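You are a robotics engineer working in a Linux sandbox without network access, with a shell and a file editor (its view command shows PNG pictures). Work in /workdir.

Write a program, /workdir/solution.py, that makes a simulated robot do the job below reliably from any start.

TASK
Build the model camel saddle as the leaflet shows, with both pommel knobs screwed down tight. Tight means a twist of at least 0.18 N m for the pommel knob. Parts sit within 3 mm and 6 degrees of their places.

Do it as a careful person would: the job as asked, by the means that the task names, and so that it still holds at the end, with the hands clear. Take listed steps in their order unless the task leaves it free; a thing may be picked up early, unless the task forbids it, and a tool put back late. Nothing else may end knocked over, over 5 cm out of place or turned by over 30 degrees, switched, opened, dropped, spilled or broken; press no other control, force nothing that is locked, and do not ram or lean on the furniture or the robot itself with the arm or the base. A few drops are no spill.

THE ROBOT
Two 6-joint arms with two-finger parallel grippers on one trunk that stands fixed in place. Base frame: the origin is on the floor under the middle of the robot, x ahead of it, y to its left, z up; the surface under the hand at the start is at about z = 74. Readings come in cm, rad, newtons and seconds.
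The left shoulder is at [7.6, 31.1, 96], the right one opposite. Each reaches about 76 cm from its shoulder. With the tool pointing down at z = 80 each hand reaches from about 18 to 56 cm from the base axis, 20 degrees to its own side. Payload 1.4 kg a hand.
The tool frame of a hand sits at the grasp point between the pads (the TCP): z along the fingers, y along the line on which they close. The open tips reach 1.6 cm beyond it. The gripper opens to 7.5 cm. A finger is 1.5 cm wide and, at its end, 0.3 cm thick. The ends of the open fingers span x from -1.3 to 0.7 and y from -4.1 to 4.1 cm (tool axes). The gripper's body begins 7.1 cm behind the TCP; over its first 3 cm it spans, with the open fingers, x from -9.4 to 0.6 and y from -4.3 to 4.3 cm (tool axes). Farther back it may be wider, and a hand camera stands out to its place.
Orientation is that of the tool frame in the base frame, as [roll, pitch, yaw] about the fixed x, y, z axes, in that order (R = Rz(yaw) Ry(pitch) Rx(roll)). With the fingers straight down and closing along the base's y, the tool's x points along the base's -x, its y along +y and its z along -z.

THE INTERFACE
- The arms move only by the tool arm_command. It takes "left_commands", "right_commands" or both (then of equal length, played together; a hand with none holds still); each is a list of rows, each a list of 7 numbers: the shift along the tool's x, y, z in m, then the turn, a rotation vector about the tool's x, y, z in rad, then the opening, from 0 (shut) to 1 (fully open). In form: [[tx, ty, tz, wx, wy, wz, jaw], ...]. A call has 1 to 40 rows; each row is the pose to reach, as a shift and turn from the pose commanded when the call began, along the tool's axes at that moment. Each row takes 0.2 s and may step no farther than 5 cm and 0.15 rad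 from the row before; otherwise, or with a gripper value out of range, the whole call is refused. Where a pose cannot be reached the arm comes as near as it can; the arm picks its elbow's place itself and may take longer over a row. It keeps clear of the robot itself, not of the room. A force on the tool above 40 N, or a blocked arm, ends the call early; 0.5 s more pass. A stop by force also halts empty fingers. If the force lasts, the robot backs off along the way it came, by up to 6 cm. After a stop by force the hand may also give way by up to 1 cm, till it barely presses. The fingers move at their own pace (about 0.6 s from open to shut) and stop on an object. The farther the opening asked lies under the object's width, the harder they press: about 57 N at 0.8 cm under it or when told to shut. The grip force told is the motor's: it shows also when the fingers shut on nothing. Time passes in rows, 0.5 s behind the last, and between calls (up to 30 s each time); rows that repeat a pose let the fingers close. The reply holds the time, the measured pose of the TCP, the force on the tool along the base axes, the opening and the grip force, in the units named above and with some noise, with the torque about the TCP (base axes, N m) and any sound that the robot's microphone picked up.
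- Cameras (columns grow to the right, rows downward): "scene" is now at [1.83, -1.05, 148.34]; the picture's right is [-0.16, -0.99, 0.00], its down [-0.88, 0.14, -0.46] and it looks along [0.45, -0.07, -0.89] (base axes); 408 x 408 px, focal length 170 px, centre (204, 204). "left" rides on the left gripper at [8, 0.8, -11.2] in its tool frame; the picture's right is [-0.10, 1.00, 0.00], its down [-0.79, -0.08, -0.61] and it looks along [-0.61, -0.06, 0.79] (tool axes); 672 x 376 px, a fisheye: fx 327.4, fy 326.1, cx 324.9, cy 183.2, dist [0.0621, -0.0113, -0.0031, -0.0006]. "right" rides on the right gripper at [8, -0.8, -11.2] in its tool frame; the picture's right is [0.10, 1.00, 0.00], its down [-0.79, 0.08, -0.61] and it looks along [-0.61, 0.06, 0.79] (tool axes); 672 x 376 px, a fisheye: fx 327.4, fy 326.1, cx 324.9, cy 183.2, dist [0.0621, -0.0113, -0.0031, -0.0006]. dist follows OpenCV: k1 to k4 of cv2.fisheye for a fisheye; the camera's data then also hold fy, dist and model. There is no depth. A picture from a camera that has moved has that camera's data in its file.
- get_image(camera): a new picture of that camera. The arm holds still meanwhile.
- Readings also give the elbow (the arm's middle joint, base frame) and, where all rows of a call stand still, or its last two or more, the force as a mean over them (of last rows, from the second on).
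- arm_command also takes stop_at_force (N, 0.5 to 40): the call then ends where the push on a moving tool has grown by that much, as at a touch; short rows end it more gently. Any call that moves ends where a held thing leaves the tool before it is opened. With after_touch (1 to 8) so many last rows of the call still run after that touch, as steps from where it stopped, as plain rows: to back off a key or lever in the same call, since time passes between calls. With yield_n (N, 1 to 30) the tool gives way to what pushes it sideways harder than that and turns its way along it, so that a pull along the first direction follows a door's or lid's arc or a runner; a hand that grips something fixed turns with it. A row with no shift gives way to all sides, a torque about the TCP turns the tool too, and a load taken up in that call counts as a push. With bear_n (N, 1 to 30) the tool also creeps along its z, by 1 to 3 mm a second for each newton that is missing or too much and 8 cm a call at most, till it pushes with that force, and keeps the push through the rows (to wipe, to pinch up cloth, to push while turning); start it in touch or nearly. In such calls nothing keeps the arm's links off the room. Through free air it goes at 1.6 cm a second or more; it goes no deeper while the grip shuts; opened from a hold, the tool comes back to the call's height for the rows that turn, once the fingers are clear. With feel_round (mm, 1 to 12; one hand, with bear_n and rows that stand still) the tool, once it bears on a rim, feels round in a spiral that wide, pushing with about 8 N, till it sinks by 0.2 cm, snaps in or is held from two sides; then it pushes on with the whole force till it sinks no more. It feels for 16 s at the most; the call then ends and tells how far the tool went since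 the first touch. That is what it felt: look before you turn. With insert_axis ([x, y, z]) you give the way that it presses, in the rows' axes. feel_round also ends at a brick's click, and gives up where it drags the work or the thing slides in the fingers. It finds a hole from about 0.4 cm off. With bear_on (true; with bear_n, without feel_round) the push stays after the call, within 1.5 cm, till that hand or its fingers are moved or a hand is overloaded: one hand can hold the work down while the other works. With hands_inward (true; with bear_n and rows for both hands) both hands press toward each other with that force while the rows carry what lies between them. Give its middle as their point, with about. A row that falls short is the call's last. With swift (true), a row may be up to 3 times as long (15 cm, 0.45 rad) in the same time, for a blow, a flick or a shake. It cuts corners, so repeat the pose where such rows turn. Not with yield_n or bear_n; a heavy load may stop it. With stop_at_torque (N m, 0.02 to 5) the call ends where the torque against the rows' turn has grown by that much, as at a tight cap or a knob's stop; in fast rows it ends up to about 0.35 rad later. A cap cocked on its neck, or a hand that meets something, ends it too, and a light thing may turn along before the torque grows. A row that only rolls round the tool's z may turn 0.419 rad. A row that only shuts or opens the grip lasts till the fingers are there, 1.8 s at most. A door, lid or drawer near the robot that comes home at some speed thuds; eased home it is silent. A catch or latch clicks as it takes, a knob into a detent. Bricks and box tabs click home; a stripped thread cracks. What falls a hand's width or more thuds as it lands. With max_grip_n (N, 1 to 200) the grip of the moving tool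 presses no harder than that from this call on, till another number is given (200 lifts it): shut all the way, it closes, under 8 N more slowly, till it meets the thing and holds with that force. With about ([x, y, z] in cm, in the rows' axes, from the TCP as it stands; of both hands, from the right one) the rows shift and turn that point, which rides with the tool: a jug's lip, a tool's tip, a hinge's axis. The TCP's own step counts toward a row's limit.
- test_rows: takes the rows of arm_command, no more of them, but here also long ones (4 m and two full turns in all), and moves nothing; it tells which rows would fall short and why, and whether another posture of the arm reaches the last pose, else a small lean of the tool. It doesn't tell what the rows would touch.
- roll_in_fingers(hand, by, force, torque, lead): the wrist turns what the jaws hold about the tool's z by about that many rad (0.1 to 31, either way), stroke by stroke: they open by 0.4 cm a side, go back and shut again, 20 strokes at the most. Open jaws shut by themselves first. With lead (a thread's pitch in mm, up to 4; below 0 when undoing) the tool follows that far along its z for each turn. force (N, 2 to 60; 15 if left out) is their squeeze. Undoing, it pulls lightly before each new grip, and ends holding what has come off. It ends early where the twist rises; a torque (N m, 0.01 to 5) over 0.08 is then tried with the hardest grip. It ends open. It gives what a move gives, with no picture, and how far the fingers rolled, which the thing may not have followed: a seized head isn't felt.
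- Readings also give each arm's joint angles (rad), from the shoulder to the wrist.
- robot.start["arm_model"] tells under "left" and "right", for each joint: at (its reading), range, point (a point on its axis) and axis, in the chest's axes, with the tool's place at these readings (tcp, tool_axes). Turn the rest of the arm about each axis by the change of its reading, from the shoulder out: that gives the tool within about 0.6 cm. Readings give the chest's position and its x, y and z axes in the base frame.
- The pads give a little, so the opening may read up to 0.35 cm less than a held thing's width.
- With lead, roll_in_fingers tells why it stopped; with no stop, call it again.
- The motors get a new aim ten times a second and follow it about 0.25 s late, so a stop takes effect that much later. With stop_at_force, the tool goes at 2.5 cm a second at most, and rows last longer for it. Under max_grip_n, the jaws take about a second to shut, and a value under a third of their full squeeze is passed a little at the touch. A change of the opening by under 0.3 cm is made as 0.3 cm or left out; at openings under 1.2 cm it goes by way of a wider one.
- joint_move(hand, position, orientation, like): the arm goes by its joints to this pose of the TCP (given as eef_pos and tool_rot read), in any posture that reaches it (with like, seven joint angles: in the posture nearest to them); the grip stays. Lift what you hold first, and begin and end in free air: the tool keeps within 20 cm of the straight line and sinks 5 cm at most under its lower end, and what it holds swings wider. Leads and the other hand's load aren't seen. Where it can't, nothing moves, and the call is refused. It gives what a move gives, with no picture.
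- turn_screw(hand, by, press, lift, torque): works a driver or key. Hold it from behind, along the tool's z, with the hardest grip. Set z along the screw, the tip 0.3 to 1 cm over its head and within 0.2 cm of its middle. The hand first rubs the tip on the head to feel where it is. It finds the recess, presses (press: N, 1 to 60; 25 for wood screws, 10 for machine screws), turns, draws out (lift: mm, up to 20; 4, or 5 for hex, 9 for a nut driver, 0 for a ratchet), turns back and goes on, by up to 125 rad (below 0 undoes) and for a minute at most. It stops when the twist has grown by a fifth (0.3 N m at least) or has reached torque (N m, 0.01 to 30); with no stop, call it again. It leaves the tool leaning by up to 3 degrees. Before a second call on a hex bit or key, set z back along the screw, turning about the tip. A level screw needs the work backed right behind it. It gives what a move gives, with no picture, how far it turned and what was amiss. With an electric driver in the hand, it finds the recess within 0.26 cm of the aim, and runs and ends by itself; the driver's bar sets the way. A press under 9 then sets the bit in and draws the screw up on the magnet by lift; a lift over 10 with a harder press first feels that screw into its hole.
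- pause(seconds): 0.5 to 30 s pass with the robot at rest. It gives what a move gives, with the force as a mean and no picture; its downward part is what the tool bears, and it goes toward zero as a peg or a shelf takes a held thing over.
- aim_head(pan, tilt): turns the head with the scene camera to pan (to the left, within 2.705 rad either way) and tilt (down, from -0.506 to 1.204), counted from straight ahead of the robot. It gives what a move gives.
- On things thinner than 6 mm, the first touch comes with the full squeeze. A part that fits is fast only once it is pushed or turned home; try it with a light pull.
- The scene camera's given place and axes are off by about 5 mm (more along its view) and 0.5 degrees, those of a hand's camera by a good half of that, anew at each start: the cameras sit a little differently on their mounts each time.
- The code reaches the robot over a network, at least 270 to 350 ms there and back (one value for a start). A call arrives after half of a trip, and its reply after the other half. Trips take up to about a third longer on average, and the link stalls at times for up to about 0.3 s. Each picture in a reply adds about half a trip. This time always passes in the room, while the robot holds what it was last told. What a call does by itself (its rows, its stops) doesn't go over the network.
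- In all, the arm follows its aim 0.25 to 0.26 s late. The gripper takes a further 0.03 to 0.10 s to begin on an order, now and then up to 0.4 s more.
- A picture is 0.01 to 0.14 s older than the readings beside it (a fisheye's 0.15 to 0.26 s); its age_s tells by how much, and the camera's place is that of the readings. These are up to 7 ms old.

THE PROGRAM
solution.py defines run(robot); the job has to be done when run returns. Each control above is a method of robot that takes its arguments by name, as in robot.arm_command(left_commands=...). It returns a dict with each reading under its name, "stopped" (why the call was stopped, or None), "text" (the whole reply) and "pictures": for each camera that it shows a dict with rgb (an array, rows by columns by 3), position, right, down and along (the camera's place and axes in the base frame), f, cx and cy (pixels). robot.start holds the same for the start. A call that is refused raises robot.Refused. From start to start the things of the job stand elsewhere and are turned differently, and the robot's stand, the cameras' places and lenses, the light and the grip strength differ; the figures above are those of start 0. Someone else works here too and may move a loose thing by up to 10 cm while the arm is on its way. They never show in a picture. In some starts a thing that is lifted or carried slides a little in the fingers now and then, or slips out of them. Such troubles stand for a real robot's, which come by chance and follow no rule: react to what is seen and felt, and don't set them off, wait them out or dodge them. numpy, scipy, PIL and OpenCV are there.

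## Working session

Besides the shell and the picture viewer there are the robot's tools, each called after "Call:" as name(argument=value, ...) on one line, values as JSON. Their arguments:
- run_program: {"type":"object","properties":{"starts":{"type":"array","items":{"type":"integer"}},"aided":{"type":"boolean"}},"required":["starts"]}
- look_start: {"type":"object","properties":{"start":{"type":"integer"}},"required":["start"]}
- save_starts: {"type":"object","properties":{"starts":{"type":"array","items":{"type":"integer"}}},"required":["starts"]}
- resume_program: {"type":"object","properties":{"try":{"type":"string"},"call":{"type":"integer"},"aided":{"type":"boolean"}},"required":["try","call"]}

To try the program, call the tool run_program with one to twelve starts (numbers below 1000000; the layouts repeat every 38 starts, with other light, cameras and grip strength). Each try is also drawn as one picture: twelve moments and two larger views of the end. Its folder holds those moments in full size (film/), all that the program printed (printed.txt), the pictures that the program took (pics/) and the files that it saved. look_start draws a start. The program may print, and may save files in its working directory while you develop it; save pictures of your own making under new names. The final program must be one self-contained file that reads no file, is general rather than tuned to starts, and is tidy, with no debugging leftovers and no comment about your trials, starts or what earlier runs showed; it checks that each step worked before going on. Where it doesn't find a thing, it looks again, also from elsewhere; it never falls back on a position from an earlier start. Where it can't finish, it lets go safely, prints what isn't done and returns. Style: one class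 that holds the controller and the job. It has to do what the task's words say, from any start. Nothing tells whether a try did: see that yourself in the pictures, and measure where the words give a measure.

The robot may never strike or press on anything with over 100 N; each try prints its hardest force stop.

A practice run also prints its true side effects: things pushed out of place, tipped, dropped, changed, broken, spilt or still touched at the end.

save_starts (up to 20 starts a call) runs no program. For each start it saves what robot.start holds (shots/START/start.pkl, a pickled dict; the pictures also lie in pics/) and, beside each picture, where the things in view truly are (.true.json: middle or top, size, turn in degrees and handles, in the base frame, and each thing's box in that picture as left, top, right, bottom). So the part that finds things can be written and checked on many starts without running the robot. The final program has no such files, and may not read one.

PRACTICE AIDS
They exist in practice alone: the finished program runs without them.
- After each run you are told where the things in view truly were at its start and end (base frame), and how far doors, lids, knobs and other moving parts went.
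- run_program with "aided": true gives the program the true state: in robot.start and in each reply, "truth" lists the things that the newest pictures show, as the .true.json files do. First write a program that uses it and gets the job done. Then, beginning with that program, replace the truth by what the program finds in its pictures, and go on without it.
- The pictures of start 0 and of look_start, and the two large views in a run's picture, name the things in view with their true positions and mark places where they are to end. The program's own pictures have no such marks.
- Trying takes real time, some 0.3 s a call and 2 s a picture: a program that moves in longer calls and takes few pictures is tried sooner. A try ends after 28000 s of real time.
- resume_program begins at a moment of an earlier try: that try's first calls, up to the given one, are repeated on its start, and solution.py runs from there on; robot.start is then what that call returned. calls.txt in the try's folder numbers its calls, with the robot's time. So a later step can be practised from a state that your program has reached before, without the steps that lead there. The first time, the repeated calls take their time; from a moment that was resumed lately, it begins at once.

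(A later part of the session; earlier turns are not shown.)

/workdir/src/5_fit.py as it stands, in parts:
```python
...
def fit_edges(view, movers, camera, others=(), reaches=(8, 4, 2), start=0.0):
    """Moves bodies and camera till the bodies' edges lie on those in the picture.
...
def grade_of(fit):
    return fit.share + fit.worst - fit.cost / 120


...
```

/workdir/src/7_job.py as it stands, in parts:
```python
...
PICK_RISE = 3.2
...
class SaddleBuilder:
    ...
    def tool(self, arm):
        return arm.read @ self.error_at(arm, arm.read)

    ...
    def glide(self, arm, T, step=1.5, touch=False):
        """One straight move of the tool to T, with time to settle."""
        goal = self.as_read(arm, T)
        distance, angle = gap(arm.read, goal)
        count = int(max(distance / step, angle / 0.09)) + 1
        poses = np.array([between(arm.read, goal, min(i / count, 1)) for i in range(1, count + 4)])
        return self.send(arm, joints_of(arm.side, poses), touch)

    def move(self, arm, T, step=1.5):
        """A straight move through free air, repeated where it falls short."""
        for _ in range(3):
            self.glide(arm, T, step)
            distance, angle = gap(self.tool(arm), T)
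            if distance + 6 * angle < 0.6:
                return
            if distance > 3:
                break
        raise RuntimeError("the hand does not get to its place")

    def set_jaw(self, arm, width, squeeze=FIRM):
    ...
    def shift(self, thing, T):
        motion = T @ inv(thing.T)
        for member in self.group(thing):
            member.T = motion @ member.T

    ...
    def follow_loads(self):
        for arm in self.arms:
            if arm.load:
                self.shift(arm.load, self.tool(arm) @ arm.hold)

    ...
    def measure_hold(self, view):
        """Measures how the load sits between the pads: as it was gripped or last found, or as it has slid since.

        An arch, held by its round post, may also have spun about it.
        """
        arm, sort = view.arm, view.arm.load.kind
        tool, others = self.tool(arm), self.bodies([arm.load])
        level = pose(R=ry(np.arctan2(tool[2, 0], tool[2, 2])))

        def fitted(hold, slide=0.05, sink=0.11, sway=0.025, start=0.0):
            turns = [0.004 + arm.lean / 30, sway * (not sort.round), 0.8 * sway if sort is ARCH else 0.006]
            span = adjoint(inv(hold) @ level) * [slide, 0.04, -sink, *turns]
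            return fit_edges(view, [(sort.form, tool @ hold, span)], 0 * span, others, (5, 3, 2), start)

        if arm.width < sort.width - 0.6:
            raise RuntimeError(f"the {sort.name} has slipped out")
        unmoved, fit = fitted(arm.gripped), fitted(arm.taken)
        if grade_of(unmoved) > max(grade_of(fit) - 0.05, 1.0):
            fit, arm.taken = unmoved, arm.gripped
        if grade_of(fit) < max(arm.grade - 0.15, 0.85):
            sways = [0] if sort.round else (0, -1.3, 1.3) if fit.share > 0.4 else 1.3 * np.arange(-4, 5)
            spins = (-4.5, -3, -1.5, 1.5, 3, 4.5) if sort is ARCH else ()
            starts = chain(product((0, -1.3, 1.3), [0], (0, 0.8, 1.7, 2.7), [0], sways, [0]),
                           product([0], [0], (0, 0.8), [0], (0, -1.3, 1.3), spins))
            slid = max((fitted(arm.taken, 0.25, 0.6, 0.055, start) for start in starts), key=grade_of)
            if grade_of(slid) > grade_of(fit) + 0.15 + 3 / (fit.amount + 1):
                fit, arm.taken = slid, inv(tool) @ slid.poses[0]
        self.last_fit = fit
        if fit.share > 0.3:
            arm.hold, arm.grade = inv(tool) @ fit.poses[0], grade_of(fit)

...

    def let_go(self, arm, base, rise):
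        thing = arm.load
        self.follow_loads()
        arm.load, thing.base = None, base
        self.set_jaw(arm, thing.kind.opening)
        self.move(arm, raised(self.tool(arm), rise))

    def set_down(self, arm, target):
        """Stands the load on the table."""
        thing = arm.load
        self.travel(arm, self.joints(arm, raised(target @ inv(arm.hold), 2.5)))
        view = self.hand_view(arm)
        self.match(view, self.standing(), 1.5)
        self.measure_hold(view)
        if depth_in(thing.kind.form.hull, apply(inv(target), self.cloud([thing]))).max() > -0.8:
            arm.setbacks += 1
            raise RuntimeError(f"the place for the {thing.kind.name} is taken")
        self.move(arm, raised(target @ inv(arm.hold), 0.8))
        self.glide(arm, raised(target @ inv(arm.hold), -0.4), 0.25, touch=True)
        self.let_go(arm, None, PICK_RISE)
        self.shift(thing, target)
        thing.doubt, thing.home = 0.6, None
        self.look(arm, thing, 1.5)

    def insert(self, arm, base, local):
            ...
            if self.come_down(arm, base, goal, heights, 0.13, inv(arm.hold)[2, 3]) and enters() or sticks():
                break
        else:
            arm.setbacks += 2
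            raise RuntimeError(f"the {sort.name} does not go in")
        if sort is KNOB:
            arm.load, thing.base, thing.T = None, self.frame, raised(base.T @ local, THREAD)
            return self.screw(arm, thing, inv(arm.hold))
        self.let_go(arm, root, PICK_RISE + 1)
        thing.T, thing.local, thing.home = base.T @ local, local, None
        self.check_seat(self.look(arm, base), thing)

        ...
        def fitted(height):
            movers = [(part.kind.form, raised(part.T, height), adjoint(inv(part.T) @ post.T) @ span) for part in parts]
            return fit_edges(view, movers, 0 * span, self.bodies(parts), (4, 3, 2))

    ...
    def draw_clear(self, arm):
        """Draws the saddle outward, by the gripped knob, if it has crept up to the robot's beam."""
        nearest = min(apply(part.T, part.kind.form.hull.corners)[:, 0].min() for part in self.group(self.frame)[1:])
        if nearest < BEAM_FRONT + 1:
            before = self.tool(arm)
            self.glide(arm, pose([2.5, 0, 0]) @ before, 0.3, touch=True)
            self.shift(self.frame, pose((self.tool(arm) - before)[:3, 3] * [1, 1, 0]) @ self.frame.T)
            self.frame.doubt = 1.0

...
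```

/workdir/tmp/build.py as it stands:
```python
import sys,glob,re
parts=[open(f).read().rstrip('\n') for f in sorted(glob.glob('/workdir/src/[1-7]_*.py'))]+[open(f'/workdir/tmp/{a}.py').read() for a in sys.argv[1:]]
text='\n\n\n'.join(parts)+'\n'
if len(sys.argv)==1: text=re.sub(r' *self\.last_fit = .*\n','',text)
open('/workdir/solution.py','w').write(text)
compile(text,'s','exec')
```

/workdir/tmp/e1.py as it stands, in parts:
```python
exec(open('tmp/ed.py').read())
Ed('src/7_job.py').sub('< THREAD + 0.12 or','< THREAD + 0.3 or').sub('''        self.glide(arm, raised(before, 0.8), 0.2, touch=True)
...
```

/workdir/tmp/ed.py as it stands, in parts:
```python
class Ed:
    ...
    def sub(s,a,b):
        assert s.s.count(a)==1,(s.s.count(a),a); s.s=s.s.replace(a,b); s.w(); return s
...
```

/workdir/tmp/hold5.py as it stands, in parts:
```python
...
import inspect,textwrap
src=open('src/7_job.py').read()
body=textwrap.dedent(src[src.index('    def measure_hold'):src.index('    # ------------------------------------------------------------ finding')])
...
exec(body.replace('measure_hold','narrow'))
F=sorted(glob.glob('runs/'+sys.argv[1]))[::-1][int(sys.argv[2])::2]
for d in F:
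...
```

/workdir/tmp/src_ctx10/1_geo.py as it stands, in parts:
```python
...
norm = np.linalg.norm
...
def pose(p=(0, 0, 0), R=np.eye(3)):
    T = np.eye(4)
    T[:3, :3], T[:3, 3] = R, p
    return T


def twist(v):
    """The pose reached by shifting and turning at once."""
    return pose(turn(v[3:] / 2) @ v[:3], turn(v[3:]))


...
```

```bash
cd /workdir && cp src/7_job.py tmp/7_before_hold.py && python3 - <<'E'
exec(open('tmp/ed.py').read())
e=Ed('src/7_job.py')
e.sub('''        def fitted(hold, slide=0.05, sink=0.11, sway=0.025, start=0.0):
''','''        def fitted(hold, slide=0.05, sink=0.11, sway=0.025, start=(0,) * 6):
''')
e.sub('''            return fit_edges(view, [(sort.form, tool @ hold, span)], 0 * span, others, (5, 3, 2), start)
''','''            swing = np.multiply(start, abs(start[4]) > 2)
            movers = [(sort.form, tool @ hold @ twist(span @ swing), span)]
            fit = fit_edges(view, movers, 0 * span, others, (5, 3, 2), start - swing)
            fit.cost += 2.5 * norm(swing)
            return fit
''')
e.sub('''            sways = [0] if sort.round else (0, -1.3, 1.3) if fit.share > 0.4 else 1.3 * np.arange(-4, 5)
''','''            poor = grade_of(fit) < max(arm.grade - 0.35, 0.85)
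            sways = [0] if sort.round else 1.3 * np.arange(-4, 5) if poor else (0, -1.3, 1.3)
''')
e.sub('''            slid = max((fitted(arm.taken, 0.25, 0.6, 0.055, start) for start in starts), key=grade_of)
''','''            slid = max((fitted(arm.taken, 0.25, 0.6, 0.055, start) for start in starts),
                       key=lambda other: grade_of(other) - (other.amount < 0.75 * fit.amount))
''')
e.sub('''            if distance + 6 * angle < 0.6:
                return
            if distance > 3:
                break
        raise RuntimeError("the hand does not get to its place")
''','''            if not 0.6 < distance + 6 * angle < 3:
                break
        if distance + 6 * angle > 1.2:
            raise RuntimeError("the hand does not get to its place")
''')
e.sub('''        self.let_go(arm, root, PICK_RISE + 1)
        thing.T, thing.local, thing.home = base.T @ local, local, None
''','''        thing.local = local
        self.let_go(arm, base.T @ local, root, PICK_RISE + 1)
''')
e.sub('''    def let_go(self, arm, base, rise):
        thing = arm.load
        self.follow_loads()
        arm.load, thing.base = None, base
''','''    def let_go(self, arm, T, base=None, rise=PICK_RISE):
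        """Leaves the load at the pose T, in its base or else on the table."""
        thing = arm.load
        self.shift(thing, T)
        arm.load, thing.base, thing.home, thing.doubt = None, base, None, 0.6
''')
e.sub('''        self.let_go(arm, None, PICK_RISE)
        self.shift(thing, target)
        thing.doubt, thing.home = 0.6, None
''','''        self.let_go(arm, target)
''')
e.sub('''        self.let_go(arm, None, PICK_RISE)
''','''        self.let_go(arm, self.tool(arm) @ arm.hold)
''')
e.sub("self.glide(arm, pose([2.5, 0, 0]) @ before, 0.3, touch=True)","self.glide(arm, pose([4, 0, 0]) @ before, 0.3, touch=True)")
t=open('tmp/hold5.py').read()
a=t.index("W=body");b=t.index("F=sorted")
t=t[:a]+'''exec(body.replace('measure_hold','wide'))
src=open('tmp/7_before_hold.py').read()
exec(textwrap.dedent(src[src.index('    def measure_hold'):src.index('    # ------------------------------------------------------------ finding')]).replace('measure_hold','narrow'))
'''+t[b:]
open('tmp/hold5.py','w').write(t)
E
export OMP_NUM_THREADS=1 OPENBLAS_NUM_THREADS=1; (timeout 570 python3 tmp/hold5.py '03[368]_*' 0 > tmp/o1.txt 2>&1 & timeout 570 python3 tmp/hold5.py '03[368]_*' 1 > tmp/o2.txt 2>&1; wait); cat tmp/o1.txt tmp/o2.txt | grep -c done; cat tmp/o1.txt tmp/o2.txt | grep -v done| cut -c1-150 | head -50
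```

```text
30
618 128 side lattice true 2 [[2.34, 1.23, 40.96, 1.6], [7.67, 1.39, 25.5, 1.6]]
613 174 side lattice true 13 [[5.47, 0.96, 52.88, 1.46], [12.45, 1.26, 68.46, 1.46]]
613 176 side lattice true 15 [[4.86, 1.16, 45.85, 0.96], [14.61, 1.28, 60.78, 0.96]]
608 307 seat true 11 [[12.17, 0.56, 178.55, 1.31], [9.25, 0.56, 234.73, 1.31]]
568 285 seat true 11 [[11.78, 0.58, 189.46, 1.3], [4.74, 0.41, 268.62, 1.3]]
495 256 side lattice true 2 [[0.44, 1.21, 33.6, 1.56], [6.83, 1.47, 34.8, 1.56]]
```

```bash
cd /workdir && python3 - <<'E'
exec(open('tmp/ed.py').read())
e=Ed('src/7_job.py')
e.sub('''            fit.cost += 2.5 * norm(swing)
''','''            fit.cost += norm(swing) * (2.5 if fit.amount > 45 else 25)
''')
e.sub('''            slid = max((fitted(arm.taken, 0.25, 0.6, 0.055, start) for start in starts),
                       key=lambda other: grade_of(other) - (other.amount < 0.75 * fit.amount))
''','''            slid = max((fitted(arm.taken, 0.25, 0.6, 0.055, start) for start in starts), key=grade_of)
''')
e.sub('''        An arch, held by its round post, may also have spun about it.
''','''        A far swing is believed only where much of the load shows. An arch may also have spun about its round post.
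''')
E
export OMP_NUM_THREADS=1 OPENBLAS_NUM_THREADS=1; (timeout 570 python3 tmp/hold5.py '03[368]_*' 0 > tmp/o1.txt 2>&1 & timeout 570 python3 tmp/hold5.py '03[368]_*' 1 > tmp/o2.txt 2>&1; wait); cat tmp/o1.txt tmp/o2.txt | grep -c done; cat tmp/o1.txt tmp/o2.txt | grep -v done| cut -c1-150 | head -50; python3 tmp/build.py devjob dragtest; cat tmp/brief.sh
```

```text
30
613 174 side lattice true 13 [[5.47, 0.96, 52.88, 1.46], [12.45, 1.26, 68.46, 1.46]]
613 176 side lattice true 15 [[4.86, 1.16, 45.85, 0.96], [14.61, 1.28, 60.78, 0.96]]
# brief notes of a run: picks, troubles, retries
grep -v "  match\|  hold \|^\[[0-9]*\]  down [0-4]\|picked w\|  stroke\|  seat 0.[5-9]\|SET DOWN\|surveyed\|None moved 99\|truth frame" runs/$1/notes.txt | cut -c1-${2:-130}
```

Call:
run_program(starts=[620,621,622,623,624,625,626,627,628,629,630,631], aided=true)

```text
start 620: the program ran to its end; ended at 1981 s after 951 calls; force stops 0; side effects: none; picture: runs/039_start620/film.png
truly, at the start (base frame, cm): saddle frame middle [42.8, 18.1, 75.2], turned -178.0 degrees; saddle arch middle [49.7, 43.0, 83.3], turned -97.0 degrees; side lattice middle [38.5, -18.9, 78.7], turned -94.0 degrees; pommel collar middle [23.7, 20.3, 75.5], turned 2.0 degrees; saddle arch middle [49.0, 36.6, 83.3], turned -97.0 degrees; side lattice middle [44.5, -19.4, 78.7], turned -94.0 degrees; pommel collar middle [24.2, 27.2, 75.5], turned 151.0 degrees; saddle seat middle [48.0, 1.3, 75.3], turned -7.0 degrees; pommel knob middle [54.1, -15.4, 75.5], turned -95.0 degrees; pommel knob middle [64.6, -22.7, 75.5], turned -157.0 degrees; arch rack middle [49.4, 39.8, 75.3], turned -97.0 degrees; lattice rack middle [41.5, -19.1, 75.3], turned -94.0 degrees
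truly, at the end (base frame, cm): saddle frame middle [33.4, 2.9, 75.2], turned 59.0 degrees; saddle arch middle [29.0, -4.7, 83.2], turned 59.0 degrees; side lattice middle [28.2, 5.9, 78.6], turned -121.0 degrees; pommel collar middle [37.9, 10.5, 88.9], turned 178.0 degrees; saddle arch middle [37.9, 10.4, 83.1], turned -121.0 degrees; side lattice middle [38.6, -0.2, 78.6], turned -121.0 degrees; pommel collar middle [28.9, -4.7, 88.9], turned 121.0 degrees; saddle seat middle [33.4, 2.9, 87.5], turned 59.0 degrees; pommel knob middle [29.0, -4.7, 91.9], turned 120.0 degrees; pommel knob middle [37.9, 10.4, 91.9], turned -39.0 degrees; arch rack middle [49.4, 39.8, 75.3], turned -97.0 degrees
The saddle is built and both knobs are tight.

start 621: the program ran to its end; ended at 1316 s after 660 calls; force stops 0; side effects: none; picture: runs/039_start621/film.png
truly, at the start (base frame, cm): saddle frame middle [36.5, -0.5, 75.2], turned -44.0 degrees; saddle arch middle [29.4, 37.7, 83.3], turned -43.0 degrees; side lattice middle [67.5, -6.0, 78.7], turned -26.0 degrees; pommel collar middle [41.4, 27.5, 75.5], turned 174.0 degrees; saddle arch middle [34.1, 33.3, 83.3], turned -43.0 degrees; side lattice middle [70.1, -0.6, 78.7], turned -26.0 degrees; pommel collar middle [38.8, 21.7, 75.5], turned -32.0 degrees; saddle seat middle [60.0, -14.4, 75.3], turned -44.0 degrees; pommel knob middle [42.4, -18.0, 75.5], turned 111.0 degrees; pommel knob middle [50.2, 15.3, 75.5], turned -165.0 degrees; arch rack middle [31.8, 35.5, 75.3], turned -43.0 degrees; leaflet middle [61.6, 39.5, 87.3], turned -49.0 degrees
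truly, at the end (base frame, cm): saddle frame middle [35.9, 2.0, 75.2], turned -62.0 degrees; saddle arch middle [40.2, -5.8, 83.2], turned -62.0 degrees; side lattice middle [30.6, -0.9, 78.6], turned -61.0 degrees; pommel collar middle [31.7, 9.7, 88.9], turned 112.0 degrees; saddle arch middle [31.7, 9.7, 83.2], turned -62.0 degrees; side lattice middle [41.2, 4.8, 78.6], turned -62.0 degrees; pommel collar middle [40.1, -5.8, 88.9], turned -72.0 degrees; saddle seat middle [36.0, 2.0, 87.5], turned 119.0 degrees; pommel knob middle [42.4, -18.0, 75.5], turned 111.0 degrees; pommel knob middle [31.7, 9.7, 91.9], turned -144.0 degrees; clay pot middle [34.6, 72.8, 78.6], turned -45.0 degrees; arch rack middle [31.8, 35.5, 75.3], turned -43.0 degrees
trouble: no arm can bring the knob
trouble: no arm can bring the knob
trouble: no arm can bring the knob
trouble: no arm can bring the knob
trouble: no arm can bring the knob
trouble: no arm can bring the knob
trouble: no arm can bring the knob
trouble: no arm can bring the knob
trouble: no arm can bring the knob
not done: fit the knob

start 622: the program ran to its end; ended at 1975 s after 946 calls; force stops 0; side effects: none; picture: runs/039_start622/film.png
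truly, at the start (base frame, cm): saddle frame middle [41.3, 14.8, 75.2], turned -106.0 degrees; saddle arch middle [35.5, 41.8, 83.3], turned -81.0 degrees; side lattice middle [33.7, -12.0, 78.7], turned -103.0 degrees; pommel collar middle [48.5, 38.2, 75.5], turned 128.0 degrees; saddle arch middle [36.5, 35.5, 83.3], turned -81.0 degrees; side lattice middle [39.5, -13.3, 78.7], turned -103.0 degrees; pommel collar middle [24.9, 21.4, 75.5], turned -16.0 degrees; saddle seat middle [21.1, 2.5, 75.3], turned -86.0 degrees; pommel knob middle [39.1, -29.7, 75.5], turned 85.0 degrees; pommel knob middle [65.9, -15.1, 75.5], turned -20.0 degrees; arch rack middle [36.0, 38.7, 75.3], turned -81.0 degrees; lattice rack middle [36.6, -12.7, 75.3], turned -103.0 degrees; leaflet middle [67.7, 22.6, 87.3], turned -92.0 degrees
truly, at the end (base frame, cm): saddle frame middle [41.3, 15.1, 75.2], turned -107.0 degrees; saddle arch middle [43.8, 23.5, 83.2], turned -107.0 degrees; side lattice middle [47.0, 13.4, 78.6], turned -107.0 degrees; pommel collar middle [43.8, 23.5, 88.9], turned 27.0 degrees; saddle arch middle [38.8, 6.7, 83.2], turned -107.0 degrees; side lattice middle [35.5, 16.9, 78.6], turned -107.0 degrees; pommel collar middle [38.8, 6.7, 88.9], turned 124.0 degrees; saddle seat middle [41.2, 15.1, 87.5], turned -107.0 degrees; pommel knob middle [38.8, 6.7, 91.9], turned -79.0 degrees; pommel knob middle [43.8, 23.5, 91.9], turned 162.0 degrees; arch rack middle [36.0, 38.7, 75.3], turned -81.0 degrees
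trouble: the arm was stopped: a pose is out of reach
The saddle is built and both knobs are tight.

start 623: the program ran to its end; ended at 1272 s after 632 calls; force stops 0; side effects: none; picture: runs/039_start623/film.png
truly, at the start (base frame, cm): saddle frame middle [35.0, 9.4, 75.2], turned 8.0 degrees; saddle arch middle [37.0, 33.1, 83.3], turned -71.0 degrees; side lattice middle [43.1, -16.1, 78.7], turned -97.0 degrees; pommel collar middle [53.3, 23.4, 75.5], turned -122.0 degrees; saddle arch middle [39.1, 27.1, 83.3], turned -71.0 degrees; side lattice middle [49.0, -16.9, 78.7], turned -97.0 degrees; pommel collar middle [20.7, 26.5, 75.5], turned -32.0 degrees; saddle seat middle [35.5, -21.2, 75.3], turned -88.0 degrees; pommel knob middle [29.5, -38.6, 75.5], turned 16.0 degrees; pommel knob middle [22.7, -3.7, 75.5], turned 176.0 degrees; arch rack middle [38.1, 30.1, 75.3], turned -71.0 degrees; lattice rack middle [46.0, -16.5, 75.3], turned -97.0 degrees; leaflet middle [70.6, 4.9, 87.3], turned -90.0 degrees
truly, at the end (base frame, cm): saddle frame middle [38.4, 6.1, 75.2], turned 45.0 degrees; saddle arch middle [44.5, 12.3, 83.2], turned 45.0 degrees; side lattice middle [42.6, 1.8, 78.6], turned -135.0 degrees; saddle arch middle [32.1, -0.1, 83.2], turned -136.0 degrees; side lattice middle [34.1, 10.3, 78.6], turned -135.0 degrees; pommel collar middle [44.5, 12.2, 88.9], turned -120.0 degrees; saddle seat middle [38.3, 6.1, 87.6], turned -135.0 degrees; pommel knob middle [32.1, -0.1, 91.9], turned -168.0 degrees; pommel knob middle [22.7, -3.7, 75.5], turned 176.0 degrees; arch rack middle [38.1, 30.1, 75.3], turned -71.0 degrees
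trouble: no arm can bring the knob
trouble: no arm can bring the knob
trouble: no arm can bring the knob
trouble: no arm can bring the knob
trouble: no arm can bring the knob
trouble: no arm can bring the knob
trouble: no arm can bring the knob
trouble: no arm can bring the knob
trouble: no arm can bring the knob
not done: fit the knob

start 624: the program ran to its end; ended at 1843 s after 916 calls; force stops 0; side effects: none; picture: runs/039_start624/film.png
truly, at the start (base frame, cm): saddle frame middle [40.1, 10.2, 75.2], turned -10.0 degrees; saddle arch middle [44.9, 41.4, 83.3], turned -75.0 degrees; side lattice middle [47.1, -17.3, 78.7], turned -87.0 degrees; pommel collar middle [31.9, 45.3, 75.5], turned -70.0 degrees; saddle arch middle [46.6, 35.3, 83.3], turned -75.0 degrees; side lattice middle [53.1, -17.0, 78.7], turned -87.0 degrees; pommel collar middle [51.1, 25.4, 75.5], turned -160.0 degrees; saddle seat middle [33.3, -24.1, 75.3], turned 127.0 degrees; pommel knob middle [56.2, -31.2, 75.5], turned 27.0 degrees; pommel knob middle [40.8, -3.3, 75.5], turned -166.0 degrees; lattice rack middle [50.1, -17.1, 75.3], turned -87.0 degrees; arch rack middle [45.8, 38.3, 75.3], turned -75.0 degrees; leaflet middle [69.4, 4.1, 87.3], turned -97.0 degrees
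truly, at the end (base frame, cm): saddle frame middle [30.1, 8.2, 75.2], turned -91.0 degrees; saddle arch middle [29.9, -0.6, 83.2], turned 89.0 degrees; side lattice middle [36.1, 8.1, 78.6], turned -91.0 degrees; saddle arch middle [30.2, 17.0, 83.2], turned -91.0 degrees; side lattice middle [24.1, 8.3, 78.6], turned 89.0 degrees; pommel collar middle [30.2, 17.0, 88.9], turned 108.0 degrees; saddle seat middle [30.1, 8.2, 87.5], turned -91.0 degrees; pommel knob middle [29.9, -0.6, 91.9], turned 86.0 degrees; pommel knob middle [30.2, 17.0, 91.9], turned 87.0 degrees; arch rack middle [45.8, 38.3, 75.3], turned -75.0 degrees
trouble: the knob is not where it was
The saddle is built and both knobs are tight.

start 625: the program ran to its end; ended at 2016 s after 974 calls; force stops 0; side effects: none; picture: runs/039_start625/film.png
truly, at the start (base frame, cm): saddle frame middle [38.9, 14.1, 75.2], turned 27.0 degrees; saddle arch middle [45.0, 43.2, 83.3], turned -96.0 degrees; side lattice middle [48.0, -9.5, 78.7], turned -90.0 degrees; pommel collar middle [30.8, 43.1, 75.5], turned 110.0 degrees; saddle arch middle [44.3, 36.9, 83.3], turned -96.0 degrees; side lattice middle [54.0, -9.5, 78.7], turned -90.0 degrees; pommel collar middle [22.1, 45.3, 75.5], turned 69.0 degrees; saddle seat middle [29.3, -16.2, 75.3], turned -102.0 degrees; pommel knob middle [39.7, -7.4, 75.5], turned 160.0 degrees; arch rack middle [44.6, 40.1, 75.3], turned -96.0 degrees; lattice rack middle [51.0, -9.5, 75.3], turned -90.0 degrees
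truly, at the end (base frame, cm): saddle frame middle [29.3, 14.6, 75.2], turned -93.0 degrees; saddle arch middle [29.8, 23.4, 83.2], turned 87.0 degrees; side lattice middle [23.3, 14.9, 78.6], turned -93.0 degrees; pommel collar middle [29.8, 23.4, 88.9], turned -2.0 degrees; saddle arch middle [28.9, 5.9, 83.2], turned 87.0 degrees; side lattice middle [35.3, 14.3, 78.6], turned -93.0 degrees; pommel collar middle [28.9, 5.9, 88.9], turned -69.0 degrees; saddle seat middle [29.3, 14.7, 87.5], turned -93.0 degrees; pommel knob middle [28.9, 5.9, 91.9], turned -21.0 degrees; pommel knob middle [29.8, 23.4, 91.9], turned -82.0 degrees; arch rack middle [44.6, 40.1, 75.3], turned -96.0 degrees
trouble: the knob is not where it was
The saddle is built and both knobs are tight.

start 626: the program ran to its end; ended at 2164 s after 1066 calls; force stops 0; side effects: none; picture: runs/039_start626/film.png
truly, at the start (base frame, cm): saddle frame middle [52.8, 10.2, 75.2], turned -86.0 degrees; saddle arch middle [51.3, 41.1, 83.3], turned -67.0 degrees; side lattice middle [50.2, -14.0, 78.7], turned -95.0 degrees; pommel collar middle [38.4, 13.5, 75.5], turned -71.0 degrees; saddle arch middle [53.8, 35.2, 83.3], turned -67.0 degrees; side lattice middle [56.2, -14.5, 78.7], turned -95.0 degrees; pommel collar middle [28.0, 20.9, 75.5], turned -19.0 degrees; saddle seat middle [34.4, -17.9, 75.3], turned -117.0 degrees; pommel knob middle [67.8, 3.0, 75.5], turned 45.0 degrees; pommel knob middle [55.4, -26.7, 75.5], turned 177.0 degrees; arch rack middle [52.6, 38.1, 75.3], turned -67.0 degrees; lattice rack middle [53.2, -14.2, 75.3], turned -95.0 degrees
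truly, at the end (base frame, cm): saddle frame middle [34.3, -6.0, 75.2], turned -93.0 degrees; saddle arch middle [34.8, 2.7, 83.2], turned -93.0 degrees; side lattice middle [28.3, -5.7, 78.6], turned -93.0 degrees; pommel collar middle [34.7, 2.7, 88.9], turned 18.0 degrees; saddle arch middle [33.9, -14.8, 83.1], turned -93.0 degrees; side lattice middle [40.3, -6.4, 78.6], turned -93.0 degrees; pommel collar middle [33.9, -14.8, 88.9], turned -48.0 degrees; saddle seat middle [34.3, -6.1, 87.5], turned -93.0 degrees; pommel knob middle [34.8, 2.7, 91.9], turned 105.0 degrees; pommel knob middle [33.9, -14.8, 91.9], turned 28.0 degrees
trouble: the seat is not where it was
trouble: the arm was stopped: stopped in row 8 (right hand): the held thing left the tool; the commanded pose is now the measured one
trouble: the arm was stopped: stopped in row 9 (left hand): the held thing left the tool; the commanded pose is now the measured one
The saddle is built and both knobs are tight.

start 627: the program ran to its end; ended at 840 s after 438 calls; force stops 0; side effects: none; picture: runs/039_start627/film.png
truly, at the start (base frame, cm): saddle frame middle [42.0, 5.7, 75.2], turned -97.0 degrees; saddle arch middle [37.7, 35.5, 83.3], turned -87.0 degrees; side lattice middle [44.8, -22.8, 78.7], turned -61.0 degrees; pommel collar middle [19.7, 6.4, 75.5], turned 169.0 degrees; saddle arch middle [38.0, 29.1, 83.3], turned -87.0 degrees; side lattice middle [50.0, -19.9, 78.7], turned -61.0 degrees; pommel collar middle [22.5, 32.0, 75.5], turned 53.0 degrees; saddle seat middle [30.3, -20.4, 75.3], turned -113.0 degrees; pommel knob middle [42.1, -41.6, 75.5], turned 22.0 degrees; pommel knob middle [60.3, -36.7, 75.5], turned -142.0 degrees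; arch rack middle [37.9, 32.3, 75.3], turned -87.0 degrees; lattice rack middle [47.4, -21.4, 75.3], turned -61.0 degrees; leaflet middle [68.5, 11.3, 87.3], turned -83.0 degrees
truly, at the end (base frame, cm): saddle frame middle [36.0, 5.1, 75.2], turned -89.0 degrees; saddle arch middle [35.9, 13.9, 83.1], turned 91.0 degrees; side lattice middle [30.0, 5.1, 78.6], turned 91.0 degrees; pommel collar middle [19.7, 6.4, 75.5], turned 169.0 degrees; saddle arch middle [36.1, -3.7, 83.2], turned -89.0 degrees; side lattice middle [42.0, 5.2, 78.6], turned 91.0 degrees; pommel collar middle [35.9, 13.8, 88.9], turned -105.0 degrees; saddle seat middle [36.0, 5.2, 87.6], turned -89.0 degrees; pommel knob middle [42.1, -41.6, 75.5], turned 22.0 degrees; pommel knob middle [60.3, -36.7, 75.5], turned -142.0 degrees; arch rack middle [37.9, 32.3, 75.3], turned -87.0 degrees
trouble: the arm was stopped: stopped in row 8 (right hand): the held thing left the tool; the commanded pose is now the measured one
trouble: the seat is not where it was
trouble: the arm was stopped: a pose is out of reach
trouble: no arm can bring the collar
trouble: no arm can bring the collar
trouble: no arm can bring the collar
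trouble: no arm can bring the collar
trouble: no arm can bring the collar
trouble: no arm can bring the collar
trouble: no arm can bring the collar
trouble: no arm can bring the collar
trouble: no arm can bring the collar
not done: fit the collar, fit the knob, fit the knob

start 628: the program ran to its end; ended at 2189 s after 1034 calls; force stops 0; side effects: none; picture: runs/039_start628/film.png
truly, at the start (base frame, cm): saddle frame middle [44.2, 11.9, 75.2], turned -90.0 degrees; saddle arch middle [49.8, 41.7, 83.3], turned -63.0 degrees; side lattice middle [47.9, -14.9, 78.7], turned -85.0 degrees; pommel collar middle [38.4, 27.6, 75.5], turned 115.0 degrees; saddle arch middle [52.6, 35.9, 83.3], turned -63.0 degrees; side lattice middle [53.9, -14.4, 78.7], turned -85.0 degrees; pommel collar middle [28.3, 10.4, 75.5], turned 50.0 degrees; saddle seat middle [27.9, -9.5, 75.3], turned -98.0 degrees; pommel knob middle [56.2, -31.2, 75.5], turned 159.0 degrees; pommel knob middle [58.0, -2.8, 75.5], turned 39.0 degrees; arch rack middle [51.2, 38.8, 75.3], turned -63.0 degrees; leaflet middle [75.3, 22.8, 87.3], turned -90.0 degrees; lattice rack middle [50.9, -14.7, 75.3], turned -85.0 degrees
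truly, at the end (base frame, cm): saddle frame middle [37.1, -10.0, 75.2], turned -114.0 degrees; saddle arch middle [40.7, -2.0, 83.2], turned -114.0 degrees; side lattice middle [31.6, -7.7, 78.6], turned -113.0 degrees; pommel collar middle [40.7, -2.0, 88.9], turned 5.0 degrees; saddle arch middle [33.6, -18.1, 83.1], turned -114.0 degrees; side lattice middle [42.6, -12.5, 78.6], turned 67.0 degrees; pommel collar middle [33.6, -18.1, 88.9], turned 52.0 degrees; saddle seat middle [37.2, -10.1, 87.5], turned 66.0 degrees; pommel knob middle [40.7, -2.0, 91.9], turned -165.0 degrees; pommel knob middle [33.6, -18.1, 91.9], turned 103.0 degrees
trouble: the seat is not where it was
trouble: the arm was stopped: stopped in row 9 (right hand): the held thing left the tool; the commanded pose is now the measured one
trouble: the frame is not where it was
The saddle is built and both knobs are tight.

start 629: the program ran to its end; ended at 1969 s after 980 calls; force stops 0; side effects: none; picture: runs/039_start629/film.png
truly, at the start (base frame, cm): saddle frame middle [42.1, 20.3, 75.2], turned 155.0 degrees; saddle arch middle [37.1, 50.8, 83.3], turned -82.0 degrees; side lattice middle [48.7, -5.5, 78.7], turned -99.0 degrees; pommel collar middle [22.0, 27.6, 75.5], turned 42.0 degrees; saddle arch middle [38.0, 44.5, 83.3], turned -82.0 degrees; side lattice middle [54.6, -6.5, 78.7], turned -99.0 degrees; pommel collar middle [22.1, 9.4, 75.5], turned 80.0 degrees; saddle seat middle [36.4, -9.7, 75.3], turned -98.0 degrees; pommel knob middle [46.6, -20.3, 75.5], turned -126.0 degrees; pommel knob middle [55.8, -27.7, 75.5], turned -174.0 degrees; arch rack middle [37.6, 47.7, 75.3], turned -82.0 degrees; leaflet middle [69.0, 25.5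, 87.3], turned -88.0 degrees; lattice rack middle [51.6, -6.0, 75.3], turned -99.0 degrees
truly, at the end (base frame, cm): saddle frame middle [34.9, 0.4, 75.2], turned 72.0 degrees; saddle arch middle [37.6, 8.8, 83.2], turned 72.0 degrees; side lattice middle [29.1, 2.3, 78.6], turned -108.0 degrees; pommel collar middle [37.5, 8.8, 88.9], turned 72.0 degrees; saddle arch middle [32.2, -7.9, 83.2], turned 72.0 degrees; side lattice middle [40.6, -1.5, 78.6], turned -108.0 degrees; pommel collar middle [32.2, -7.9, 88.9], turned 87.0 degrees; saddle seat middle [34.8, 0.5, 87.5], turned -108.0 degrees; pommel knob middle [32.2, -7.9, 91.9], turned -13.0 degrees; pommel knob middle [37.6, 8.8, 91.9], turned -87.0 degrees; arch rack middle [37.6, 47.7, 75.3], turned -82.0 degrees
trouble: the seat is not where it was
The saddle is built and both knobs are tight.

start 630: the program ran to its end; ended at 1972 s after 938 calls; force stops 0; side effects: none; picture: runs/039_start630/film.png
truly, at the start (base frame, cm): saddle frame middle [42.8, 5.2, 75.2], turned 175.0 degrees; saddle arch middle [34.8, 30.9, 83.3], turned -58.0 degrees; side lattice middle [54.6, -13.0, 78.7], turned -92.0 degrees; pommel collar middle [54.7, 22.7, 75.5], turned 11.0 degrees; saddle arch middle [38.2, 25.4, 83.3], turned -58.0 degrees; side lattice middle [60.6, -13.3, 78.7], turned -92.0 degrees; pommel collar middle [41.2, 46.7, 75.5], turned -20.0 degrees; saddle seat middle [40.3, -19.2, 75.3], turned 42.0 degrees; pommel knob middle [25.4, -20.3, 75.5], turned 36.0 degrees; pommel knob middle [65.0, -36.7, 75.5], turned 7.0 degrees; arch rack middle [36.5, 28.2, 75.3], turned -58.0 degrees; lattice rack middle [57.6, -13.1, 75.3], turned -92.0 degrees
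truly, at the end (base frame, cm): saddle frame middle [30.7, 2.5, 75.2], turned 91.0 degrees; saddle arch middle [30.9, -6.2, 83.2], turned -89.0 degrees; side lattice middle [24.7, 2.4, 78.6], turned -89.0 degrees; pommel collar middle [30.9, -6.2, 88.9], turned -60.0 degrees; saddle arch middle [30.6, 11.3, 83.1], turned -89.0 degrees; side lattice middle [36.7, 2.7, 78.6], turned -89.0 degrees; pommel collar middle [30.5, 11.3, 88.9], turned -133.0 degrees; saddle seat middle [30.7, 2.6, 87.5], turned 91.0 degrees; pommel knob middle [30.9, -6.2, 91.9], turned 131.0 degrees; pommel knob middle [30.6, 11.3, 91.9], turned 68.0 degrees; arch rack middle [36.5, 28.1, 75.3], turned -58.0 degrees
The saddle is built and both knobs are tight.

start 631: the program ran to its end; ended at 1813 s after 906 calls; force stops 0; side effects: none; picture: runs/039_start631/film.png
truly, at the start (base frame, cm): saddle frame middle [40.0, 8.2, 75.2], turned -147.0 degrees; saddle arch middle [44.0, 33.2, 83.3], turned -90.0 degrees; side lattice middle [46.9, -17.8, 78.7], turned -92.0 degrees; pommel collar middle [19.3, 19.4, 75.5], turned 53.0 degrees; saddle arch middle [44.0, 26.8, 83.3], turned -90.0 degrees; side lattice middle [52.9, -18.0, 78.7], turned -92.0 degrees; pommel collar middle [52.3, 40.4, 75.5], turned 31.0 degrees; saddle seat middle [30.2, -22.8, 75.3], turned -124.0 degrees; pommel knob middle [48.9, -31.3, 75.5], turned -126.0 degrees; pommel knob middle [60.9, -24.3, 75.5], turned -80.0 degrees; arch rack middle [44.0, 30.0, 75.3], turned -90.0 degrees; lattice rack middle [49.9, -17.9, 75.3], turned -92.0 degrees
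truly, at the end (base frame, cm): saddle frame middle [29.4, 3.0, 75.2], turned 88.0 degrees; saddle arch middle [29.1, -5.7, 83.2], turned 88.0 degrees; side lattice middle [23.4, 3.3, 78.6], turned -92.0 degrees; pommel collar middle [29.7, 11.8, 88.9], turned -39.0 degrees; saddle arch middle [29.7, 11.8, 83.2], turned -93.0 degrees; side lattice middle [35.4, 2.8, 78.6], turned 88.0 degrees; pommel collar middle [29.1, -5.6, 88.9], turned -62.0 degrees; saddle seat middle [29.4, 3.1, 87.5], turned -92.0 degrees; pommel knob middle [29.1, -5.7, 91.9], turned 19.0 degrees; pommel knob middle [29.7, 11.8, 91.9], turned 136.0 degrees
The saddle is built and both knobs are tight.
```

```bash
cd /workdir; for s in 621 623 627; do echo == $s; grep "PICK\|TROUBLE\|found\|dragged\|SET DOWN\|calib" runs/039_start$s/notes.txt | uniq -f1 | cut -c1-150 | grep -v "None moved 99"; done; grep -h -A1 -B1 dragged runs/039_start62[0245]*/notes.txt | sed 's/\(truth frame [^a-z]*\).*/\1/' | grep truth | paste - -; grep -h TROUBLE runs/039_start622/notes.txt; cat tmp/noway.py
```

```text
== 621
[13] calib l [ 0.03  0.03 -0.15] err [-0.2 -0.  -0.6  0.7 -2.3 -1.6]
[24] calib r [-0.11 -0.05  0.03] err [ 0.4 -0.3 -0.1 -1.4  1.1  3.1]
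[37] PICK l frame [37. -0.] at [0. 6.] pitch 0 yaw 180 cost 1.1
[57] SET DOWN [34.  3. 74.] 120
[65] PICK l side lattice [70. -1.] at [ 1.5 -0. ] pitch 60 yaw 180 cost 2.4
[102] PICK l side lattice [68. -6.] at [ 1.5 -0. ] pitch 60 yaw 180 cost 2.6
[194] PICK l arch [34. 33.] at [0. 0.] pitch 0 yaw 180 cost 0.1
[230] PICK l arch [30. 38.] at [0. 0.] pitch 15 yaw 180 cost 0.6
[268] PICK r seat [ 60. -14.] at [ 4.8 -0. ] pitch 20 yaw 180 cost 3.5
[312] PICK l collar [42. 27.] at [0. 0.] pitch 0 yaw 0 cost 0.8
[353] PICK l collar [39. 22.] at [0. 0.] pitch 30 yaw -23 cost 1.7
[391] PICK l knob [51. 15.] at [0. 0.] pitch 0 yaw 45 cost 0.3
[645] dragged [-3.8, 2.1, 1.5] [-0.22, -0.36, -0.07] [37.1   2.26 74.  ]
[648] TROUBLE fetch:2011
== 623
[13] calib l [0.   0.19 0.06] err [ 0.2  0.1  0.  -0.8  1.2  3.2]
[23] calib r [ 0.15 -0.16 -0.19] err [-0.9 -0.4 -0.2 -0.2 -3.2 -1.5]
[56] PICK l frame [35.  9.] at [0. 6.] pitch 0 yaw 0 cost 1.3
[80] SET DOWN [36.5  6.  74. ] 45
[88] PICK r side lattice [ 44. -16.] at [-1.5  0. ] pitch 10 yaw 0 cost 0.3
[129] PICK r side lattice [ 50. -17.] at [-1.5  0. ] pitch 10 yaw 0 cost 0.3
[166] PICK l arch [39. 27.] at [0. 0.] pitch 0 yaw 180 cost 0.2
[212] PICK l arch [36. 33.] at [0. 0.] pitch 0 yaw 180 cost 0.3
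[248] PICK r seat [ 36. -21.] at [-4.8  0. ] pitch 10 yaw 0 cost 1.6
[290] PICK l collar [53. 24.] at [0. 0.] pitch 0 yaw -67 cost 1.0
[333] PICK l collar [20. 26.] at [0. 0.] pitch 20 yaw -45 cost 1.5
[369] PICK r knob [ 31. -39.] at [0. 0.] pitch 0 yaw -23 cost 1.3
[616] dragged [-4.3, -1.1, 1.5] [0.17, -0.06, 0.1] [39.39  5.84 74.  ]
[619] TROUBLE fetch:2011
== 627
[12] calib l [-0.09  0.09  0.2 ] err [-0.1  0.  -0.2 -0.2 -3.1 -1.9]
[22] calib r [-0.03 -0.02  0.42] err [ 0.5  0.9 -0.2 -1.5  1.1 -0.7]
[43] PICK l frame [42.  6.] at [0. 6.] pitch 0 yaw 180 cost 1.2
[63] SET DOWN [36.5  6.  74. ] 90
[71] PICK r side lattice [ 45. -22.] at [ 1.5 -0. ] pitch 0 yaw 180 cost 0.2
[135] PICK r side lattice [ 50. -20.] at [ 1.5 -0. ] pitch 10 yaw 180 cost 0.4
[177] PICK l arch [39. 36.] at [0. 0.] pitch 0 yaw 0 cost 0.2
[218] PICK l arch [39. 30.] at [0. 0.] pitch 15 yaw 180 cost 0.5
[260] PICK r seat [ 30. -20.] at [-3.  0.] pitch 10 yaw 0 cost 1.2
[282] TROUBLE send:1002 < send:2128 < glide:1014 < move:1019 < pick:1584 < pick:2169 < fetch:2012
[290] found seat [ 30.8 -20. ] None moved 0.5 err 1.0
[290] PICK r seat [ 31. -20.] at [-3.  0.] pitch 10 yaw 0 cost 1.1
[296] TROUBLE look:1188 < approach:1530 < reach_round:1558 < pick:1577 < pick:2169 < fetch:2012
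[304] found seat [ 22.4 -18. ] None moved 8.0 err 1.0
[304] PICK r seat [ 22. -18.] at [1. 0.] pitch 10 yaw 0 cost 2.6
[309] TROUBLE send:1002 < send:2128 < travel:1483 < approach:1529 < reach_round:1558 < pick:1577 < pick:2169 < fetch:2009
[314] PICK r seat [ 22. -18.] at [4. 0.] pitch 0 yaw 0 cost 3.5
[332] SET DOWN [ 32. -24.  74.] -45
[340] PICK r seat [ 32. -24.] at [-3.  0.] pitch 10 yaw 0 cost 1.8
[381] PICK l collar [23. 33.] at [0. 0.] pitch 0 yaw 68 cost 1.0
[425] TROUBLE fetch:2011
[654]  truth frame [32.8, 2.4] 66.0  	[656]  truth frame [33.5, 2.4] 66.0  
[945]  truth frame [32.7, 2.6] 62.0  	[947]  truth frame [33.4, 2.9] 59.0  
[654]  truth frame [41.2, 14.7] -106.0  	[656]  truth frame [41.2, 14.8] -106.0  
[941]  truth frame [41.2, 14.9] -106.0  	[943]  truth frame [41.2, 15.1] -107.0  
[647]  truth frame [28.9, 8.7] -90.0  	[649]  truth frame [29.3, 8.8] -91.0  
[909]  truth frame [29.5, 8.3] -93.0  	[911]  truth frame [30.1, 8.2] -91.0  
[675]  truth frame [28.9, 14.6] -91.0  	[677]  truth frame [28.9, 14.6] -91.0  
[969]  truth frame [28.9, 14.6] -91.0  	[971]  truth frame [29.3, 14.6] -93.0  
[43] TROUBLE send:1002 < send:2128 < glide:1014 < come_down:1542 < come_down:2162 < reach_round:1559 < draw_out:1994
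exec(open('/workdir/tmp/sim.py').read().split("if __name__")[0])
s=Sim(16,0)
v=viewof('runs/032_start472/pics/136_left.png')
a=s.arms[0]; a.read=a.aim=v.T@inv(a.mount); a.jaw=1;a.width=7.5
print(a.read[:3,3],s.joints(a),slack(s.joints(a)),s.room_now(a))
for t in s.things: print(t.kind.name,t.T[:3,3],round(np.degrees(heading(t.T))))
R=a.read
ok=0
for i in range(20):
    a.read=R
    t0=time.time()
    try: s.park(a); ok+=1
    except RuntimeError as x: print(x)
print(ok,time.time()-t0)
```

```bash
cd /workdir && wc -l src/*.py && ls runs 2>/dev/null | tail -5; ls; grep -n "    def " src/7_job.py
```

```text
   219 src/1_geo.py
   124 src/2_arm.py
   119 src/3_parts.py
   146 src/4_cam.py
   119 src/5_fit.py
   138 src/6_find.py
  1222 src/7_job.py
  2087 total
039_start627
039_start628
039_start629
039_start630
039_start631
notes.txt
old
pics
runs
shots
solution.py
src
start0
tmp
57:    def __init__(self, robot):
81:    def note(self, reply):
88:    def error_terms(self, arm, joints):
92:    def error_at(self, arm, read):
99:    def tool(self, arm):
102:    def as_read(self, arm, T, rounds=3):
109:    def joints(self, arm, T=None, rounds=3):
113:    def send(self, arm, path, touch=False, **options):
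133:    def glide(self, arm, T, step=1.5, touch=False):
141:    def move(self, arm, T, step=1.5):
151:    def set_jaw(self, arm, width, squeeze=FIRM):
157:    def add(self, sort, base=None, local=np.eye(4)):
163:    def group(self, thing):
167:    def root(self, thing):
170:    def standing(self):
176:    def shift(self, thing, T):
181:    def note_fall(self, thing):
187:    def follow_loads(self):
192:    def bodies(self, without=()):
198:    def held(self, arm):
202:    def hand(self, arm):
205:    def cloud(self, without=()):
213:    def picture(self, camera):
216:    def scene_view(self, pan, tilt):
223:    def hand_view(self, arm):
237:    def camera_span(self, arm):
243:    def match(self, view, things, search=0.0, least=0.0):
291:    def count_diamonds(self, view, seat):
299:    def look(self, arm, thing, search=0.0, strict=False):
317:    def measure_hold(self, view):
326:        def fitted(hold, slide=0.05, sink=0.11, sway=0.025, start=(0,) * 6):
355:    def spot(self, view, thing, radius):
378:    def check_rest(self, view, thing):
386:    def vantages(self, arm):
397:    def in_sight(self, view, points):
404:    def overview(self, arms, points):
418:    def calibrate(self, arm):
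422:        def bare(view):
446:    def views(self):
476:    def missing(self):
479:    def survey(self):
502:    def reach_cost(self, arm, tools, rise, least=MIN_SLACK):
513:    def best_turn(self, arm, sort, tools, costs, rise, cloud, limit=np.inf, least=MIN_ROOM):
527:    def reach_costs(self, arm, sort, source, target, turns=slice(None)):
541:    def rough_cost(self, sort, source, target):
546:    def plan(self, thing, source, target):
568:    def routes(self, start, goal, count):
580:    def room(self, arm, joints, hand, cloud, enough):
587:    def room_now(self, arm):
590:    def travel(self, arm, goal):
599:        def free(joints, margin):
611:    def parked(self, arm):
614:    def park(self, arm):
618:    def stand_for(self, arm, thing, goal):
639:    def approach(self, arm, thing, goal):
659:    def come_down(self, arm, thing, goal, heights, within, lever=0.0):
680:    def reach_round(self, arm, thing, take):
687:    def shut_on(self, arm, thing, lean=0.0):
699:    def pick(self, plan, slot=None, errand=None):
714:    def let_go(self, arm, T, base=None, rise=PICK_RISE):
722:    def set_down(self, arm, target):
737:    def insert(self, arm, base, local):
742:        def goal():
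745:        def lower(height, step):
751:        def enters():
757:        def sticks():
784:    def check_seat(self, view, thing):
793:    def post_under(self, T):
797:    def reach_with_load(self, arm, target, rise):
805:    def deliver(self, arm):
822:    def free_spots(self, thing, near, room=4.0):
834:    def put_away(self, arm):
849:    def lay_down(self, arm):
857:    def sweeps(self, arm, T):
868:    def widest_sweep(self, arm, T):
874:    def thread_holds(self, arm, post):
884:        def fitted(height):
895:    def turning_cost(self, arm, T):
900:    def stroke(self, arm, start, axis, idle, careful):
925:    def screw(self, arm, knob, take):
950:    def draw_clear(self, arm):
959:    def screw_on(self, knob):
970:    def free_slots(self, sort):
974:    def loose(self, sort):
978:    def in_thought(self):
985:    def ways(self, sort):
997:    def best_way(self, sort):
1009:    def room_at(self, sites, thing):
1014:    def movable(self):
1017:    def moves_to_site(self):
1028:    def rehearse(self, site, enough):
1040:    def sites(self):
1066:    def choose_site(self):
1079:    def detour(self, thing, target, least):
1093:    def stand_up(self, thing):
1097:        def upright(source):
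1111:    def draw_out(self, seat):
1125:    def fetch(self, sort):
1139:    def undone(self):
1144:    def work(self):
1170:    def retreat(self, arm):
1189:    def attempt(self, action, *arguments):
1203:    def build(self):
```

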